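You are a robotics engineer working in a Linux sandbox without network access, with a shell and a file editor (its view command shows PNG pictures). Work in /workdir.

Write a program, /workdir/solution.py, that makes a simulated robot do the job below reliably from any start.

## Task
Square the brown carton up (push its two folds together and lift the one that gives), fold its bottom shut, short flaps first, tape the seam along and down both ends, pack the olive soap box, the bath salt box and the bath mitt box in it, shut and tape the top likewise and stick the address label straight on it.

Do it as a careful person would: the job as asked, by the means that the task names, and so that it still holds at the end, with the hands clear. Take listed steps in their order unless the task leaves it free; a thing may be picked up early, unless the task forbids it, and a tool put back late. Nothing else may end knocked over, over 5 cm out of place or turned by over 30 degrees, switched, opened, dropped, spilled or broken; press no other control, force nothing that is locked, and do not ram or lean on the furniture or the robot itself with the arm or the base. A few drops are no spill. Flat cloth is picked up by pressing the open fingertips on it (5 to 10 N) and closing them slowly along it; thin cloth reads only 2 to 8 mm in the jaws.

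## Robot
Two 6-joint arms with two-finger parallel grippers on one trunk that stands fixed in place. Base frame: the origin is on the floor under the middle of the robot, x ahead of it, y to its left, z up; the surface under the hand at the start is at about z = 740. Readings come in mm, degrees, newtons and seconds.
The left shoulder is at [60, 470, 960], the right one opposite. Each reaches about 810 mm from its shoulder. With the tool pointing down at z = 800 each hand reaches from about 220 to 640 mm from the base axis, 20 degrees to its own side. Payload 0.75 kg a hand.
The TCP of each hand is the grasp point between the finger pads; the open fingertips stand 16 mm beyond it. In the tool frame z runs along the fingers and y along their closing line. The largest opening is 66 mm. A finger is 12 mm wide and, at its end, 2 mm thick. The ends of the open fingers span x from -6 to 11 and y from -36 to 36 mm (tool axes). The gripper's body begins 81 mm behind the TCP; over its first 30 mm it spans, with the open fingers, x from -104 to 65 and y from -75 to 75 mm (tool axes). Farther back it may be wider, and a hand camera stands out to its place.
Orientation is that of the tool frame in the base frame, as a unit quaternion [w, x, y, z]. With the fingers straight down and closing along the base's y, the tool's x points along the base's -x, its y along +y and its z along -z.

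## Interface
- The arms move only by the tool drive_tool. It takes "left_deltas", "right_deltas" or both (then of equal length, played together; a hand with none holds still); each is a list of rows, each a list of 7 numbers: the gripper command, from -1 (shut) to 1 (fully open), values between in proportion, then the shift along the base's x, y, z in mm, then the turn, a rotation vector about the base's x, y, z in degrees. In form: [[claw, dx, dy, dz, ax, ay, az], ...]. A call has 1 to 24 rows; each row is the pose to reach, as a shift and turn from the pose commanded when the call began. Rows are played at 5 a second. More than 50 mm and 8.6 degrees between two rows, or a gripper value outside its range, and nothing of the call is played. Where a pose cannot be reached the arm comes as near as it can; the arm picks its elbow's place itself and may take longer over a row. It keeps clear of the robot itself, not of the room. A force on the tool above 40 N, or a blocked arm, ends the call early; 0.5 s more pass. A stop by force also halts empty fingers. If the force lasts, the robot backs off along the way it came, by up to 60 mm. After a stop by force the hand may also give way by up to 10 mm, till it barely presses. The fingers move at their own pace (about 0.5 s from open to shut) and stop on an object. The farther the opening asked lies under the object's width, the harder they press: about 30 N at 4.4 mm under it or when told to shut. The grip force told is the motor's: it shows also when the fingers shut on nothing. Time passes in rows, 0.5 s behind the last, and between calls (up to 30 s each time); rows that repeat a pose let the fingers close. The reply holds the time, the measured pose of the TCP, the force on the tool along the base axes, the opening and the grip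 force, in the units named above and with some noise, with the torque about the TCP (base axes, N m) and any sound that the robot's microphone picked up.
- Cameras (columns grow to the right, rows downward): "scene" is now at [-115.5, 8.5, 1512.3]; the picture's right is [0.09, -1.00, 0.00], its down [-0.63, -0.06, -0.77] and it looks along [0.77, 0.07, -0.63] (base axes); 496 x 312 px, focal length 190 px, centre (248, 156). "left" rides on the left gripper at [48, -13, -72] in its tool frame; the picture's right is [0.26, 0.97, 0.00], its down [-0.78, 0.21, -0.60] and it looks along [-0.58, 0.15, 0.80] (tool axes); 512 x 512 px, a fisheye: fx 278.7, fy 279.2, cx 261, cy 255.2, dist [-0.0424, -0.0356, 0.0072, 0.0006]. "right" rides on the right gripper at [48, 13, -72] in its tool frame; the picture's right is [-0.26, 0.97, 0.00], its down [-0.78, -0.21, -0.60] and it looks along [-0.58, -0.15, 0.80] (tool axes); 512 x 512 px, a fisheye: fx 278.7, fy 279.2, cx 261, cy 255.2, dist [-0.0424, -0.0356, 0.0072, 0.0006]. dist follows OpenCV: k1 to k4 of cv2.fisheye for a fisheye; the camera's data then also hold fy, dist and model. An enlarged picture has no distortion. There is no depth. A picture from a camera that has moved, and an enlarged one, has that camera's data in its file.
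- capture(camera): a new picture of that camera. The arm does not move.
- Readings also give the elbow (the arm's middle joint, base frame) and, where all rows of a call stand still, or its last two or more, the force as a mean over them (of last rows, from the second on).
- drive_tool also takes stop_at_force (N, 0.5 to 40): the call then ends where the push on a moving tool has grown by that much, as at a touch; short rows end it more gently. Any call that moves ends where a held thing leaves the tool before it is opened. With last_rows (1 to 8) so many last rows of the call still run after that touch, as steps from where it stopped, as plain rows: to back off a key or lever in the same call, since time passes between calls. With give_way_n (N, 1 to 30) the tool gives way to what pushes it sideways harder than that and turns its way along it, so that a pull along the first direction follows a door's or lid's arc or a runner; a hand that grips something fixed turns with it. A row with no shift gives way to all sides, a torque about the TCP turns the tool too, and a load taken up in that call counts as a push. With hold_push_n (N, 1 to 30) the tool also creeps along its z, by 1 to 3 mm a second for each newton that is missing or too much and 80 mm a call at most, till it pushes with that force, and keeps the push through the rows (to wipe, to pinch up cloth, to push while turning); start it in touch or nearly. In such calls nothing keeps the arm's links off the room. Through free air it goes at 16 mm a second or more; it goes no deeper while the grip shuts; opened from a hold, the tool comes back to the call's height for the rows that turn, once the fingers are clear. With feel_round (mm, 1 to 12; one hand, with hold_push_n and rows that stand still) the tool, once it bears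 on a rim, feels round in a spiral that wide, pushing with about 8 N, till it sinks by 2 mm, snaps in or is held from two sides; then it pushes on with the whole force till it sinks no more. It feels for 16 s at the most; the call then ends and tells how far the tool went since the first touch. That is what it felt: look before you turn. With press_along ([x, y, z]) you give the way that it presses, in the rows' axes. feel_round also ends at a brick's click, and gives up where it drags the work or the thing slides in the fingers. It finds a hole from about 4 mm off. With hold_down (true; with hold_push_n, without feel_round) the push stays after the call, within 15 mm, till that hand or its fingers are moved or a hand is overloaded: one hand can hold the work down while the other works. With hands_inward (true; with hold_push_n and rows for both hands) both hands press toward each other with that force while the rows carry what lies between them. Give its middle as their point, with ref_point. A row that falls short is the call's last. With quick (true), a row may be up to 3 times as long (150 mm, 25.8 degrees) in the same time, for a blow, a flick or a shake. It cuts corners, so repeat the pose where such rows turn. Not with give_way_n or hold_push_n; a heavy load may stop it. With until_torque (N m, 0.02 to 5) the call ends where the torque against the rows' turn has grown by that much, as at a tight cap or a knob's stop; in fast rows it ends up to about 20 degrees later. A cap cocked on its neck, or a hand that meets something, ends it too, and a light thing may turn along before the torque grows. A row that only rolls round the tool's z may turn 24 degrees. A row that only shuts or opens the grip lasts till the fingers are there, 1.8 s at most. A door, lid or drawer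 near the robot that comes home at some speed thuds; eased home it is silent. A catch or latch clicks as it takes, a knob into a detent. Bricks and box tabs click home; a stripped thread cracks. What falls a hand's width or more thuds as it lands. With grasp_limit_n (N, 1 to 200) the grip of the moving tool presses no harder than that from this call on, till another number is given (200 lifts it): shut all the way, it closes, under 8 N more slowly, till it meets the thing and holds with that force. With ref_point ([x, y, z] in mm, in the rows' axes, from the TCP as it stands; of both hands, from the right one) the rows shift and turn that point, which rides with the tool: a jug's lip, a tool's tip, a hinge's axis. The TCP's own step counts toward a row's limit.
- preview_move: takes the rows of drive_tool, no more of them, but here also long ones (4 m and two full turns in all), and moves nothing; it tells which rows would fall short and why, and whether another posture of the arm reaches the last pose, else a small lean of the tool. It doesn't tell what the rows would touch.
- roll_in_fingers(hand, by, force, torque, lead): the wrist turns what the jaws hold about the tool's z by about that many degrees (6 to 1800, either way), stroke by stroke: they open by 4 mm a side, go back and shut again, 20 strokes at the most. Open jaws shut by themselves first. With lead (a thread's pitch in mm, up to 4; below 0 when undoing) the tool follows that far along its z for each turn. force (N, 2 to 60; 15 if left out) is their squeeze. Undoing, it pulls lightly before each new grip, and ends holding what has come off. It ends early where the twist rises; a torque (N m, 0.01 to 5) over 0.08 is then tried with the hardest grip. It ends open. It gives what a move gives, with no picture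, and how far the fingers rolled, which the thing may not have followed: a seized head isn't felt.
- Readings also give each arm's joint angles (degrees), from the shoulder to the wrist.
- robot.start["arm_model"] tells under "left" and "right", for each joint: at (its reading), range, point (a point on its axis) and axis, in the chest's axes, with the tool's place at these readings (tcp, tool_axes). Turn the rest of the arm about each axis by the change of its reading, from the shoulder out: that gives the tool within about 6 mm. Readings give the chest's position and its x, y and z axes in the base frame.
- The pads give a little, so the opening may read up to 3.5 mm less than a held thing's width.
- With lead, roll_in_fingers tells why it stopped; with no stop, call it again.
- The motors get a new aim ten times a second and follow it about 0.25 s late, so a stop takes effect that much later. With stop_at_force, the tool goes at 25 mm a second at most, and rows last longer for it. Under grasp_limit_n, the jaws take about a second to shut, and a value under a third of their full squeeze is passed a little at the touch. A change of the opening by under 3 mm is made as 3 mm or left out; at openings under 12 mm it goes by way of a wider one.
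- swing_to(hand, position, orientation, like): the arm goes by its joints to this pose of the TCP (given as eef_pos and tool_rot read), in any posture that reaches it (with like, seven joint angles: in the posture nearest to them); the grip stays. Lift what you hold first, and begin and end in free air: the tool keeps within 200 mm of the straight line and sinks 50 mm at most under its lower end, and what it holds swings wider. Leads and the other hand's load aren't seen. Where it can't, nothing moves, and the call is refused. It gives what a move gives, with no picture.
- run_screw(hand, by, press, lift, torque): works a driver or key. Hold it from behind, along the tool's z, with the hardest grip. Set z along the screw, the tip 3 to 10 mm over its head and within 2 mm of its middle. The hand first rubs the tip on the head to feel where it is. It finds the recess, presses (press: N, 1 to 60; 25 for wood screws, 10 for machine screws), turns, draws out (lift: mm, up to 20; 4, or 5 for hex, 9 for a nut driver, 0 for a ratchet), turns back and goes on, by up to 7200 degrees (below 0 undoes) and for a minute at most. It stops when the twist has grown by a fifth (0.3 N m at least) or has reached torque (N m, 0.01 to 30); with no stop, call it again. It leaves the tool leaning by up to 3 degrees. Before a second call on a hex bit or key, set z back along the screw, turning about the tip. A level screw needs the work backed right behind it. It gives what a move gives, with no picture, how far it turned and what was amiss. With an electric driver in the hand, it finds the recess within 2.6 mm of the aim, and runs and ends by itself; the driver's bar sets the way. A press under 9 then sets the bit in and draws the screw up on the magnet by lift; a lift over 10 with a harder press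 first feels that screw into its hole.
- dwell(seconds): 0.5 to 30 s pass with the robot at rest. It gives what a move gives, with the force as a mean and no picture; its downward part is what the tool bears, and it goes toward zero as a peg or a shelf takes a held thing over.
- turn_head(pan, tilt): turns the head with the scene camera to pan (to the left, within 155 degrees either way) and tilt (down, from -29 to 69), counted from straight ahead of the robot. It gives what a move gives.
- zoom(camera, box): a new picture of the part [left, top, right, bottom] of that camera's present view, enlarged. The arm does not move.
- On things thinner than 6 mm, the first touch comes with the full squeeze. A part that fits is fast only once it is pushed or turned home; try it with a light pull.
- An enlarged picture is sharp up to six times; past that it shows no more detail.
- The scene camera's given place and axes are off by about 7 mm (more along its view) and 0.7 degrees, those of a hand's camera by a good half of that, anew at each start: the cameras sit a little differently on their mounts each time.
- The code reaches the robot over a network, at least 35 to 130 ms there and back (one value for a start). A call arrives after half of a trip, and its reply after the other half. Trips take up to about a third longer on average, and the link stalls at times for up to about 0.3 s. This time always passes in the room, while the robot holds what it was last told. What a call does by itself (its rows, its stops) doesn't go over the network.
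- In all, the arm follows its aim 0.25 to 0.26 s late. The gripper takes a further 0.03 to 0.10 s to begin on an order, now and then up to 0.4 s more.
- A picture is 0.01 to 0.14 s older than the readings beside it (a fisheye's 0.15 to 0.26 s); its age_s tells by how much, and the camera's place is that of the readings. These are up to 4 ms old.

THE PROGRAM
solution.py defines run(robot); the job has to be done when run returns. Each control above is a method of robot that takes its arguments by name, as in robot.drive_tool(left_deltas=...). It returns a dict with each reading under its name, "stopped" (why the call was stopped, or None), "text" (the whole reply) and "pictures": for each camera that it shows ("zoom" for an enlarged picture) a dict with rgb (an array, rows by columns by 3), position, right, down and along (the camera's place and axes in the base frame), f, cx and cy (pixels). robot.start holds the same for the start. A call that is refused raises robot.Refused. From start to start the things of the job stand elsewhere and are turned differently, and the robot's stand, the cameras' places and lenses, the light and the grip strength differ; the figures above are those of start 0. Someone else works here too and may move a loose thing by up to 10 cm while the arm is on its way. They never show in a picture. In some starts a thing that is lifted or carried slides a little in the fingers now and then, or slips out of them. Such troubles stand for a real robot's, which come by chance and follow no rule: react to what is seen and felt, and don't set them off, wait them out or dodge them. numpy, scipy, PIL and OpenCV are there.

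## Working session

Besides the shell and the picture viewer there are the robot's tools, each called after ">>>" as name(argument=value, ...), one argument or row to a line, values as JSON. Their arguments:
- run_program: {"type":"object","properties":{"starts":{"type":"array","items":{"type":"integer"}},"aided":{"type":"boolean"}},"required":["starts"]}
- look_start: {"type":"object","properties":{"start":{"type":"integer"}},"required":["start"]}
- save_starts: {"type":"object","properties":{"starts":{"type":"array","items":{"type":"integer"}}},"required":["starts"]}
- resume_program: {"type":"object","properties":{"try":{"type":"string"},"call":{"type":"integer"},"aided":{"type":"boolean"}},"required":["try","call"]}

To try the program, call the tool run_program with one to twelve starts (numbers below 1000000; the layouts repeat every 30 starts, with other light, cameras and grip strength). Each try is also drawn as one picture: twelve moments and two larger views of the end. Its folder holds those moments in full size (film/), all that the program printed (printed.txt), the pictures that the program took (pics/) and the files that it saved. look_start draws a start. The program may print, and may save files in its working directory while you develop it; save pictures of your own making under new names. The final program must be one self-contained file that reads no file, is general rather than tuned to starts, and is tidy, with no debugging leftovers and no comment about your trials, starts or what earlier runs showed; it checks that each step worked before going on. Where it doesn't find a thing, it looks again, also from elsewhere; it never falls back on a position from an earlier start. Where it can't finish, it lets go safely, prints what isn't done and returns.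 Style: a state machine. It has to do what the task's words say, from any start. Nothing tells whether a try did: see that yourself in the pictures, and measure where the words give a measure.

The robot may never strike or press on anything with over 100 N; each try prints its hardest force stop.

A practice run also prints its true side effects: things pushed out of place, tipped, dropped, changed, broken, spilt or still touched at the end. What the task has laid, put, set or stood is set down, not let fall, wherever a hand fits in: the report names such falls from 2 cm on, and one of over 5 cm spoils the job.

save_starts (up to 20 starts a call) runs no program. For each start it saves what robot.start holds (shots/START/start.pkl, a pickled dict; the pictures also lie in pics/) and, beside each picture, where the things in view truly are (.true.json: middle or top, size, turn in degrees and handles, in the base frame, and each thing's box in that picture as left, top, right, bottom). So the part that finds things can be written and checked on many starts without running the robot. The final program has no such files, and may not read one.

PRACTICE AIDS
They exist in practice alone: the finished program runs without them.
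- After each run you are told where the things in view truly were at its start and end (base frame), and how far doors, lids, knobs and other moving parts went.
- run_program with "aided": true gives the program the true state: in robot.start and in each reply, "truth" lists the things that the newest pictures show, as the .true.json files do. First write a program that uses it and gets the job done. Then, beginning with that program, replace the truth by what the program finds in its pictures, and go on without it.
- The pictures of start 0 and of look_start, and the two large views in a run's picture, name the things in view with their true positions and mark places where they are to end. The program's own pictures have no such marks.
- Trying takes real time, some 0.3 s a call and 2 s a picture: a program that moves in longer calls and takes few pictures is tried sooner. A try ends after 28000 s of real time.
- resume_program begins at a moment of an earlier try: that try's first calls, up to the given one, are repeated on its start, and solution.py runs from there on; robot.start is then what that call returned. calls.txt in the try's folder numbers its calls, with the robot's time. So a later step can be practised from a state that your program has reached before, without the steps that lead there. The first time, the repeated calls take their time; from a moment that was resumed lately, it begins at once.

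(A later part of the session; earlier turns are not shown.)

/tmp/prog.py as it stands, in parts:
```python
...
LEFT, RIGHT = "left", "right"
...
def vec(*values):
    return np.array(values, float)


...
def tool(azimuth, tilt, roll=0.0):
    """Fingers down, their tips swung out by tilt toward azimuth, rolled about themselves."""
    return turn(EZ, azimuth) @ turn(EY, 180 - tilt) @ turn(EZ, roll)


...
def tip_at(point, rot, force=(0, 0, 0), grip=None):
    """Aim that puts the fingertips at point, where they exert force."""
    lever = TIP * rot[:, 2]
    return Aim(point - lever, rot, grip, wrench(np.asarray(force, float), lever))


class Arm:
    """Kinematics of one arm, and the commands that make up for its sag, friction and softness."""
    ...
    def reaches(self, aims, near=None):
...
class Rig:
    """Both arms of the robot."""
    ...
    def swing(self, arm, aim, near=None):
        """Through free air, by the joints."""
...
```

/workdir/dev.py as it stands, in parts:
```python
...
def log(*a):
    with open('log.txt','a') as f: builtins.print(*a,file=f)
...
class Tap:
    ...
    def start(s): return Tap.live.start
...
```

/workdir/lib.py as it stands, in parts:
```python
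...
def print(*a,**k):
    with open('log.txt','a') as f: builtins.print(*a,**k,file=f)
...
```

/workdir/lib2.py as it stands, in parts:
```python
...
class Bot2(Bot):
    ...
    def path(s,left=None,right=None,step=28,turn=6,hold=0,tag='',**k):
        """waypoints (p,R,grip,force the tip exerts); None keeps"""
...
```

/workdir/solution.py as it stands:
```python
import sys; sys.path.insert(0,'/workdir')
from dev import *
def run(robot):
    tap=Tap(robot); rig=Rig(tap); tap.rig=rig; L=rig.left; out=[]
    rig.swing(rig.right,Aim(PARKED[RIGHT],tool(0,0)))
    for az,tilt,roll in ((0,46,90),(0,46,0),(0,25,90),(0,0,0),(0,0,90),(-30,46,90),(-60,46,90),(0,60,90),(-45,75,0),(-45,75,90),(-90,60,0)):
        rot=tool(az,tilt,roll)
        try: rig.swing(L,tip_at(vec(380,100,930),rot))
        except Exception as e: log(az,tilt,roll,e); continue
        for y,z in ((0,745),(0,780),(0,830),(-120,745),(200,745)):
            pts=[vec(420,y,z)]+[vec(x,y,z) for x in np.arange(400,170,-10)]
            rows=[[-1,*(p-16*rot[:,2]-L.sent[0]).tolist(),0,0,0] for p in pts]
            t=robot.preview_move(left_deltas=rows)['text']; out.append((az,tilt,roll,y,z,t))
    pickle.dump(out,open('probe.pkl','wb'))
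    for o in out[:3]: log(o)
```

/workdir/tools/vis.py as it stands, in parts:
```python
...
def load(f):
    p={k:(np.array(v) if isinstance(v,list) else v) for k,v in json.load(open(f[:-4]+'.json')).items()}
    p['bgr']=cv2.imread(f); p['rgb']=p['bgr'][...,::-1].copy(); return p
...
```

```bash
cd /workdir; cat runs/015*/solution.py | head -60; cut -c1-160 runs/015*/log.txt | grep -v '^2.0' | tail -32 | head -24; echo; grep -E "^\[|T\[" runs/010*/log.txt | cut -c1-130 | sed -n '18,44p'
```

```text
import sys; sys.path.insert(0,'/workdir')
from lib2 import *
def run(robot):
    b=Bot2(robot,('013',5)); b.cut=200
    C=b.mem['C']; yaw=b.mem['yaw']; u=hd(yaw); v=hd(yaw+90)
    b.zoom(C+70*u,260)
    T=30; R={'left':tool(yaw,T,-90),'right':tool(yaw+180,T,90)}; sg={'left':1,'right':-1}
    F={'left':C-100*u-20*v,'right':C+240*u-20*v}; Z={'left':3.7,'right':8.6}
    s,c=math.sin(math.radians(T)),math.cos(math.radians(T))
    tcp=lambda h,gap,z:F[h]-sg[h]*u*(gap+16*s+2*c)+EZ*(z+16*c-2*s)
    for h in SH: b.swing(h,tcp(h,14,150),R[h])
    b.path(**{h:(tcp(h,14,12),None,-1) for h in SH}); b.settle(*SH,tol=2)
    b.path(**{h:(tcp(h,14,-3),None) for h in SH},step=4,hold=1)
    dz={h:b.pos(h)[2]-tcp(h,0,4*s)[2] for h in SH}; print(dz); b.mem['dz']=dz
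    b.path(**{h:(tcp(h,14,Z[h]+dz[h]+2),None) for h in SH},step=4); b.settle(*SH,tol=1)
    b.path(**{h:(tcp(h,4,Z[h]+dz[h]),None) for h in SH},step=3); b.settle(*SH,tol=.7,n=6)
    for g in (1,-2,-6,-12,-20,-30):
        b.path(**{h:(tcp(h,g,Z[h]+dz[h]),None) for h in SH},step=3); b.carton(); print(b.ang())
        for h in SH: print('   ',h,np.round(b.q(h)-ik(h,*b.cmd[h])-droop(h,b.q(h))[0],2).tolist(),np.round(jac(h,b.q(h)).T@V(*(V(*b.last[h+'_force'])*0.0573),*b.last[h+'_torque']),1))
    b.hzoom('left',[180,200,340,360]); b.hzoom('right',[180,200,340,360])
    for z in (4,8,14):
        b.go('right',tcp('right',g,Z['right']+dz['right']+z),step=3);  b.carton(); print(b.ang())
    b.zoom(C+70*u,260)
[21] settle R p(324,-186,760) e(-1.6,-0.2,-0.4) F(0,0,-3) w0 
[22] settle L p(364,180,754) e(0.0,0.3,-0.5) F(6,-3,-5) w0 R p(326,-187,760) e(-0.1,-0.8,-0.3) F(-2,-1,-5) w0 
[23]  L p(364,177,755) e(0.3,1.1,0.5) F(-4,4,3) w0 R p(326,-184,761) e(0.5,-1.1,0.8) F(-5,-4,3) w0 
   T[23] C(372,64,742) yaw=-96 tilt=0 LW=2
    left [-0.18, -0.68, 0.46, -0.12, 0.07, 0.1] [ 0.2  0.1  1.8 -0.4  0.9 -0.1]
    right [-0.1, -0.74, 0.57, 0.02, -0.05, 0.21] [ 0.3  0.3  2.3 -0.3  0.6  0.1]
[24]  L p(364,174,755) e(0.4,1.1,1.1) F(-4,4,5) w0 R p(327,-181,763) e(1.2,-0.4,2.2) F(-5,-5,5) w0 
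   T[24] C(372,64,742) yaw=-96 tilt=0 LW=2
    left [-0.25, -0.84, 0.47, 0.15, 0.21, -0.16] [ 0.1 -0.6  1.7 -0.4  1.  -0.1]
    right [-0.1, -0.9, 0.34, -0.96, 0.09, 1.03] [ 0.1 -0.3  2.3 -0.3  0.7  0.1]
[25]  L p(364,172,754) e(0.6,2.5,0.0) F(-6,4,4) w0 R p(328,-177,762) e(1.1,-1.0,1.4) F(-5,-5,4) w0 
   T[25] C(371,64,742) yaw=-95 tilt=0 LW=2
    left [-0.34, -0.81, 0.71, 0.4, -0.15, -0.62] [ 0.6 -0.3  2.1 -0.5  1.2 -0.1]
    right [-0.21, -0.77, 0.37, -0.81, 0.2, 0.77] [ 0.1 -0.3  2.2 -0.2  0.7  0.1]
[26]  L p(367,172,754) e(4.4,8.4,-0.7) F(-6,9,7) w0 R p(330,-177,760) e(2.9,-6.5,-0.9) F(-8,-11,8) w0 
   T[26] C(373,64,743) yaw=-95 tilt=0 LW=2
    left [-1.33, -0.77, 0.79, 0.12, 0.06, -0.73] [-0.9 -0.6  3.1 -0.7  1.1  0. ]
    right [-0.95, -0.61, 0.72, -0.56, 0.07, 0.0] [-0.6 -0.3  4.2 -0.6  0.8  0. ]
[27]  L p(370,171,753) e(8.7,16.0,-1.4) F(-7,16,11) w0 R p(334,-176,758) e(5.6,-14.1,-2.5) F(-11,-19,11) w0 
   T[27] C(375,64,742) yaw=-95 tilt=0 LW=2
    left [-2.45, -0.89, 1.24, 0.24, -0.08, -1.49] [-2.8 -1.3  4.2 -1.1  1.1  0. ]
    right [-1.99, -0.67, 1.08, -1.79, 0.1, 0.45] [-2.  -0.   7.  -1.1  0.7  0. ]
[28]  L p(377,171,753) e(16.6,25.8,-1.2) F(-11,25,15) w0 R p(338,-176,754) e(9.1,-23.7,-5.9) F(-13,-27,12) w0 
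   T[28] C(381,64,742) yaw=-96 tilt=0 LW=2

   T[40] C(405,75,751) yaw=-95 tilt=6 in(364,85,823) BW=178 BBF=0 BTF=0 LW=2 FBF=0 LBF=0 FTF=0 LTF=0 RW=2 RTF=-0
[41] t=34.5 up R p(379,-166,788) e(26,-66,-38) F(-2,-1,0) w0 right hand out of reach, approached as far as the arm can: row 1 (row
   T[41] C(406,75,752) yaw=-95 tilt=6 in(365,86,823) BW=178 BBF=0 BTF=0 LW=2 FBF=0 LBF=0 FTF=0 LTF=0 RW=2 RTF=-0
[42] t=35.3 up R p(378,-166,787) e(-2,-9,-12) F(0,-2,-6) w0 
   T[42] C(406,75,751) yaw=-95 tilt=6 in(364,86,823) BW=178 BBF=0 BTF=0 LW=2 FBF=0 LBF=0 FTF=0 LTF=0 RW=2 RTF=-0
[43] t=36.1 up R p(378,-166,788) e(-3,-18,-24) F(-1,-2,-5) w0 right hand out of reach, approached as far as the arm can: row 1 (ro
   T[43] C(406,75,752) yaw=-95 tilt=6 in(364,86,823) BW=178 BBF=0 BTF=0 LW=2 FBF=0 LBF=0 FTF=0 LTF=0 RW=2 RTF=-0
[44] t=36.9 up R p(379,-165,790) e(-2,-26,-33) F(1,-2,-6) w0 right hand out of reach, approached as far as the arm can: row 1 (row
   T[44] C(406,76,752) yaw=-95 tilt=6 in(365,87,824) BW=178 BBF=0 BTF=0 LW=2 FBF=0 LBF=0 FTF=0 LTF=0 RW=2 RTF=-0
[45] t=37.6 up R p(380,-164,794) e(-3,-34,-42) F(0,-4,-6) w0 right hand out of reach, approached as far as the arm can: row 1 (row
   T[45] C(407,77,753) yaw=-95 tilt=7 in(366,89,825) BW=178 BBF=0 BTF=0 LW=2 FBF=0 LBF=0 FTF=0 LTF=0 RW=2 RTF=-0
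```

```bash
cd /workdir; cat tools/lanes.py | head -30; python3 - <<'E'
import json,numpy as np
for s in range(30):
    T={t['name']:t for t in json.load(open(f'shots/{s}/all.json'))}
    if s==0: print(list(T))
    yaw=T['brown carton inside']['yaw']; h=lambda a:np.array([np.cos(np.radians(a)),np.sin(np.radians(a))])
    c=np.array(T['brown carton']['centre'][:2]) if 'brown carton' in T else np.array(T['brown carton back wall']['centre'][:2])-140*h(yaw)
    mid=c+70*h(yaw); lf=[t for k,t in T.items() if 'leaf' in k or 'instr' in k or 'sheet' in k or 'guide' in k]
    e=c+60*h(yaw)-118*h(yaw+90)
    print(s,'mid',mid.round(),'yaw',round(yaw),'hookpt',e.round(),[(np.round(t['centre'][:2]).tolist(),round(t['yaw']),np.round(t['size']).tolist()) for t in lf])
E
```

```text
import sys; sys.path.insert(0,'/workdir')
from lib import *
import json,glob
from builtins import print
def T(s):
    d=json.load(open(glob.glob(f'/workdir/shots/{s}/pics/*scene.true.json')[0])); d=d if isinstance(d,list) else d['things']; return {t['name']:t for t in d}
def cor(t,n=9):
    a=hd(t['yaw']); b=hd(t['yaw']+90); L,W=t['size'][:2]; g=np.linspace(-.5,.5,n)
    return np.array([V(*t['centre'])+i*L*a+j*W*b for i in g for j in g])
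if __name__=='__main__':
  for s in range(30):
    t=T(s); P=np.vstack([cor(v) for k,v in t.items() if k.endswith('box')]); Q=P[(P[:,0]>300)&(P[:,0]<545)]
    by=Q[:,1].min() if len(Q) else 999; bd=cor(t['gift board'])[:,1].min() if 'gift board' in t else np.nan
    g=t.get('red tape gun')
    if g: r=V(*g['centre'])+rot(EZ,g['yaw'])@V(32,8,0); gy=r[1]+53
    else: gy=np.nan; r=V(0,0,0)
    print(s,'box %.0f board %.0f gun %.0f (x %.0f) lane %.0f mid %.0f'%(by,bd,gy,r[0],by-gy,(min(by,bd)+gy)/2), 'boxes x %.0f..%.0f y..%.0f'%(P[:,0].min(),P[:,0].max(),P[:,1].max()))
['brown carton', 'olive soap box', 'brown carton inside', 'bath salt box', 'bath mitt box', 'address label', 'brown carton back bottom flap', 'brown carton back wall', 'brown carton front bottom flap', 'brown carton left bottom flap', 'red tape gun', 'brown carton left wall', 'brown carton back top flap', 'gift board', 'brown carton left top flap', 'brown carton front top flap']
0 mid [416. 197.] yaw -69 hookpt [302. 164.] []
1 mid [507.  54.] yaw -95 hookpt [390.  75.] []
2 mid [457.  10.] yaw -108 hookpt [347.  56.] [([779.0, -36.0], -96, [420.0, 193.0, 265.0])]
3 mid [483. -46.] yaw -89 hookpt [365. -38.] []
4 mid [401.  47.] yaw -79 hookpt [284.  35.] []
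5 mid [401.   9.] yaw -97 hookpt [286.  33.] [([638.0, 124.0], -90, [420.0, 193.0, 265.0])]
6 mid [365.  -6.] yaw -96 hookpt [248.  17.] []
7 mid [480.  74.] yaw -90 hookpt [362.  84.] []
8 mid [494. -81.] yaw -108 hookpt [384. -35.] []
9 mid [475. -99.] yaw -72 hookpt [ 360. -126.] []
10 mid [450. 125.] yaw -76 hookpt [333. 106.] []
11 mid [460. -23.] yaw -91 hookpt [342. -11.] [([702.0, 66.0], -92, [420.0, 193.0, 265.0])]
12 mid [392. -42.] yaw -84 hookpt [274. -44.] []
13 mid [452.  51.] yaw -77 hookpt [335.  34.] []
14 mid [404.  18.] yaw -86 hookpt [285.  20.] []
15 mid [358. -13.] yaw -119 hookpt [260.  53.] []
16 mid [431. -48.] yaw -64 hookpt [320. -91.] []
17 mid [484.   9.] yaw -92 hookpt [366.  23.] []
18 mid [459.  43.] yaw -83 hookpt [340.  38.] []
19 mid [440. 124.] yaw -85 hookpt [321. 123.] []
20 mid [427.  14.] yaw -71 hookpt [312. -15.] []
21 mid [387. 175.] yaw -128 hookpt [300. 256.] []
22 mid [398.  76.] yaw -94 hookpt [281.  94.] []
23 mid [451.  22.] yaw -92 hookpt [333.  36.] []
24 mid [454. 116.] yaw -135 hookpt [378. 207.] []
25 mid [ 434. -103.] yaw -113 hookpt [330. -47.] []
26 mid [493.  44.] yaw -81 hookpt [375.  36.] []
27 mid [503.  97.] yaw -85 hookpt [385.  97.] []
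28 mid [455.  14.] yaw -98 hookpt [339.  41.] []
29 mid [414.  52.] yaw -91 hookpt [296.  64.] []
```

```bash
cd /workdir; cat > solution.py <<'E'
import sys; sys.path.insert(0,'/workdir')
from dev import *
def run(robot):
    tap=Tap(robot); rig=Rig(tap); tap.rig=rig; L=rig.left; out=[]; rng=np.random.default_rng(0)
    for k in range(46):
        az,tilt,roll=rng.uniform(-100,20),rng.uniform(0,70),rng.uniform(-120,120)
        rot=tool(az,tilt,roll); a=tip_at(vec(380,120,900),rot)
        if not L.reaches([a,tip_at(vec(420,60,745),rot),tip_at(vec(250,60,745),rot)]): continue
        try: rig.swing(L,a)
        except Exception as e: log(az,tilt,roll,e); continue
        for y,z in ((60,745),(60,790),(60,850)):
            pts=[vec(420,y,z)]+[vec(x,y,z) for x in np.arange(400,170,-10)]
            rows=[[-1,*(p-16*rot[:,2]-L.sent[0]).tolist(),0,0,0] for p in pts]
            t=robot.preview_move(left_deltas=rows)['text']; out.append((az,tilt,roll,y,z,t))
    pickle.dump(out,open('probe.pkl','wb'))
E
```

```text
(no output)
```

>>> resume_program(
  try="035_start3",
  call=2,
)

```text
start 3: the program ran to its end; ended at 87 s after 112 calls; force stops 0; side effects: none; picture: runs/038_start3/film.png
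truly, at the start (base frame, mm): olive soap box middle [395.0, 375.0, 776.0], turned -132.0 degrees; brown carton inside top [439.0, 23.0, 813.0], turned -89.0 degrees; bath salt box middle [426.0, 293.0, 781.0], turned -132.0 degrees; bath mitt box middle [507.0, 267.0, 779.0], turned -132.0 degrees; address label middle [475.0, -552.0, 815.0], turned -69.0 degrees; brown carton back bottom flap middle [400.0, -118.0, 751.0], turned to 0.0 degrees (shut 90.0, open 0.0); brown carton back wall middle [484.0, -116.0, 751.0], turned to 178.0 degrees (shut 90.0, open 0.0); brown carton front bottom flap middle [397.0, 22.0, 742.0], turned to 0.0 degrees (shut 90.0, open 0.0); brown carton left bottom flap middle [400.0, 52.0, 748.0], turned to 0.0 degrees (shut 90.0, open 0.0); brown carton left wall middle [480.0, 54.0, 748.0], turned to 2.0 degrees (shut 90.0, open 0.0); brown carton back top flap middle [568.0, -114.0, 751.0], turned to 0.0 degrees (shut 90.0, open 0.0); red tape gun middle [432.0, -338.0, 769.0], turned -8.0 degrees; gift board middle [439.0, 308.0, 744.0], turned -132.0 degrees; brown carton front top flap middle [565.0, 26.0, 742.0], turned to 0.0 degrees (shut 90.0, open 0.0); brown carton left top flap middle [560.0, 56.0, 748.0], turned to 0.0 degrees (shut 90.0, open 0.0)
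truly, at the end (base frame, mm): olive soap box middle [395.0, 375.0, 776.0], turned -132.0 degrees; brown carton inside top [439.0, 23.0, 813.0], turned -89.0 degrees; bath salt box middle [426.0, 293.0, 781.0], turned -132.0 degrees; bath mitt box middle [507.0, 267.0, 779.0], turned -132.0 degrees; address label middle [475.0, -552.0, 815.0], turned -69.0 degrees; brown carton left bottom flap middle [400.0, 52.0, 748.0], turned to 0.0 degrees (shut 90.0, open 0.0); brown carton front bottom flap middle [397.0, 22.0, 742.0], turned to 0.0 degrees (shut 90.0, open 0.0); brown carton left wall middle [480.0, 54.0, 748.0], turned to 2.0 degrees (shut 90.0, open 0.0); brown carton left top flap middle [560.0, 56.0, 748.0], turned to 0.0 degrees (shut 90.0, open 0.0); gift board middle [439.0, 308.0, 744.0], turned -132.0 degrees; brown carton back bottom flap middle [400.0, -118.0, 751.0], turned to 0.0 degrees (shut 90.0, open 0.0); brown carton back wall middle [484.0, -116.0, 751.0], turned to 178.0 degrees (shut 90.0, open 0.0); brown carton right bottom flap middle [405.0, -148.0, 744.0], turned to -0.0 degrees (shut 90.0, open 0.0); brown carton right wall middle [485.0, -146.0, 744.0], turned to 2.0 degrees (shut 90.0, open 0.0); brown carton back top flap middle [568.0, -114.0, 751.0], turned to 0.0 degrees (shut 90.0, open 0.0); label feeder middle [511.0, -538.0, 777.0], turned -69.0 degrees
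truly, parts that move: brown carton back bottom flap turns from 90 (shut) to 0 (open) degrees: 0 at the start, 0 to 0 on the way, 0 at the end; brown carton back wall turns from 90 (shut) to 0 (open) degrees: 178 at the start, 178 to 178 on the way, 178 at the end; brown carton front bottom flap turns from 90 (shut) to 0 (open) degrees: 0 at the start, 0 to 0 on the way, 0 at the end; brown carton left bottom flap turns from 90 (shut) to 0 (open) degrees: 0 at the start, 0 to 0 on the way, 0 at the end; brown carton left wall turns from 90 (shut) to 0 (open) degrees: 2 at the start, 2 to 2 on the way, 2 at the end; brown carton back top flap turns from 90 (shut) to 0 (open) degrees: 0 at the start, 0 to 0 on the way, 0 at the end; brown carton front top flap turns from 90 (shut) to 0 (open) degrees: 0 at the start, 0 to 0 on the way, 0 at the end; brown carton left top flap turns from 90 (shut) to 0 (open) degrees: 0 at the start, 0 to 0 on the way, 0 at the end
```

```bash
cd /workdir; cat > /tmp/fitb.py <<'E'
import sys; sys.path.insert(0,'/workdir')
import os; os.chdir('/tmp/dry')
from dev import *
o=sum((pickle.load(open(f,'rb')) for f in glob.glob('/workdir/runs/03[78]*/probe.pkl')),[])
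xs=[420]+list(np.arange(400,170,-10)); D=[]; A=Arm(LEFT)
for az,tilt,roll,y,z,t in o:
    m=re.search(r'\(row (\d+): ([^;]*); short by ([\d.]+)',t)
    if m and 'body' in m[2] and int(m[1])>1: D.append((az,tilt,roll,vec(xs[int(m[1])-1]+float(m[3]),y,z)))
print(len(D))
TIPS=np.array([d[3] for d in D]); ROT=np.array([tool(*d[:3]) for d in D])
def gap(p):
    X0,Z0=p[:2]; S=p[2:].reshape(-1,4)
    P=TIPS[:,None]+np.einsum('nij,sj->nsi',ROT,S[:,:3]); a,b=P[...,0]-X0,P[...,2]-Z0
    return (np.hypot(np.maximum(a,0),np.maximum(b,0))+np.minimum(np.maximum(a,b),0)-S[:,3]).min(1)
P0=vec(170,833, 0,60,-112,20, 0,-60,-112,20, 48,-13,-100,25, -85,0,-110,25, 0,0,-216,40, 0,0,-160,40)
best=None
for k in range(30):
    rng=np.random.default_rng(k); p0=P0+rng.normal(0,8,len(P0))
    r=least_squares(lambda p:np.r_[gap(p),(p-P0)*0.05],p0,loss='soft_l1',f_scale=3)
    if best is None or r.cost<best.cost: best=r
print(best.x[:2],best.x[2:].reshape(-1,4)); g=gap(best.x); print(np.sort(g))
E
python3 /tmp/fitb.py
```

```text
111
[166.9 825. ] [[   1.1   52.   -81.1   44. ]
 [   1.1  -22.7  -91.8   65.7]
 [   1.1  -31.2  -16.6   27.9]
 [ -91.3   -4.2 -124.5   38.7]
 [  -7.5   -0.2 -210.8   44.2]
 [  -3.3    2.8 -167.5   58.1]]
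[-13.3 -11.9  -9.1  -9.   -9.   -8.2  -8.1  -6.7  -4.3  -4.2  -4.1  -3.6  -3.4  -3.3  -3.2  -3.2  -3.   -2.9  -2.8  -2.2  -2.   -1.9  -1.8  -1.8  -1.8  -1.8  -1.6  -1.6  -1.4  -1.4  -1.4  -1.3  -1.3
  -1.3  -1.3  -1.2  -1.2  -1.   -1.   -0.9  -0.9  -0.8  -0.8  -0.8  -0.6  -0.6  -0.6  -0.5  -0.5  -0.4  -0.3  -0.3  -0.2  -0.2  -0.2  -0.2  -0.2  -0.1  -0.1  -0.1   0.    0.    0.2   0.2   0.2   0.2
   0.2   0.2   0.3   0.4   0.8   0.8   0.9   0.9   0.9   1.1   1.2   1.2   1.5   1.6   1.8   1.8   2.3   2.3   2.4   2.4   2.4   2.5   2.6   2.6   2.7   3.    3.    3.1   3.1   3.1   3.5   4.3   4.8
   4.8   5.2   5.4   5.4   6.2   6.6   8.7   9.6  10.2  10.3  11.8  23.2]
```

```bash
cd /workdir
cat tools/vis.py | head -30; python3 - <<'E'
import sys; sys.path.insert(0,'/workdir/tools')
import pickle,numpy as np,cv2
T=[]
for s in range(30):
    p=pickle.load(open(f'/workdir/shots/{s}/start.pkl','rb'))['pictures']['scene']
    xs=np.arange(800,180,-4.); ys=np.arange(480,-480,-4.); X,Y=np.meshgrid(xs,ys,indexing='ij'); d=np.stack([X,Y,X*0+740],-1)-p['position']
    z=d@p['along']; m=cv2.remap(np.ascontiguousarray(p['rgb']),(p['cx']+p['f']*(d@p['right'])/z).astype('f4'),(p['cy']+p['f']*(d@p['down'])/z).astype('f4'),cv2.INTER_LINEAR)
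    for x in (560,300): m[int((800-x)/4),::3]=(255,0,255)
    cv2.putText(m,str(s),(2,14),0,.5,(255,255,0),1); T.append(m)
cv2.imwrite('/workdir/v/a.png',np.vstack([np.hstack(T[i:i+5]) for i in range(0,30,5)])[...,::-1])
E
```

```text
import sys; sys.path.insert(0,'/workdir')
from lib import *
import cv2,json
from builtins import print
def load(f):
    p={k:(np.array(v) if isinstance(v,list) else v) for k,v in json.load(open(f[:-4]+'.json')).items()}
    p['bgr']=cv2.imread(f); p['rgb']=p['bgr'][...,::-1].copy(); return p
def rect(p,O,a,b,w,h,res=0.4,grid=20):
    """plane through O; picture right=a, up=b"""
    xs=np.arange(-w/2,w/2,res); ys=np.arange(h/2,-h/2,-res); X,Y=np.meshgrid(xs,ys)
    uv=proj(p,O+X[...,None]*a+Y[...,None]*b).astype(np.float32)-0.5
    im=cv2.remap(p['bgr'],uv[...,0],uv[...,1],cv2.INTER_CUBIC); o=im.copy()
    if grid:
        for x in np.arange(-(w//2//grid)*grid,w/2,grid):
            c=int((x+w/2)/res); cv2.line(o,(c,0),(c,len(ys)),(255,255,0),1); cv2.putText(im,str(int(x)),(c+1,len(ys)-4),0,0.35,(0,255,255))
        for y in np.arange(-(h//2//grid)*grid,h/2,grid):
            r=int((h/2-y)/res); cv2.line(o,(0,r),(len(xs),r),(255,255,0),1); cv2.putText(im,str(int(y)),(1,r-2),0,0.35,(0,255,255))
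        im=cv2.addWeighted(im,0.75,o,0.25,0)
    return im
```

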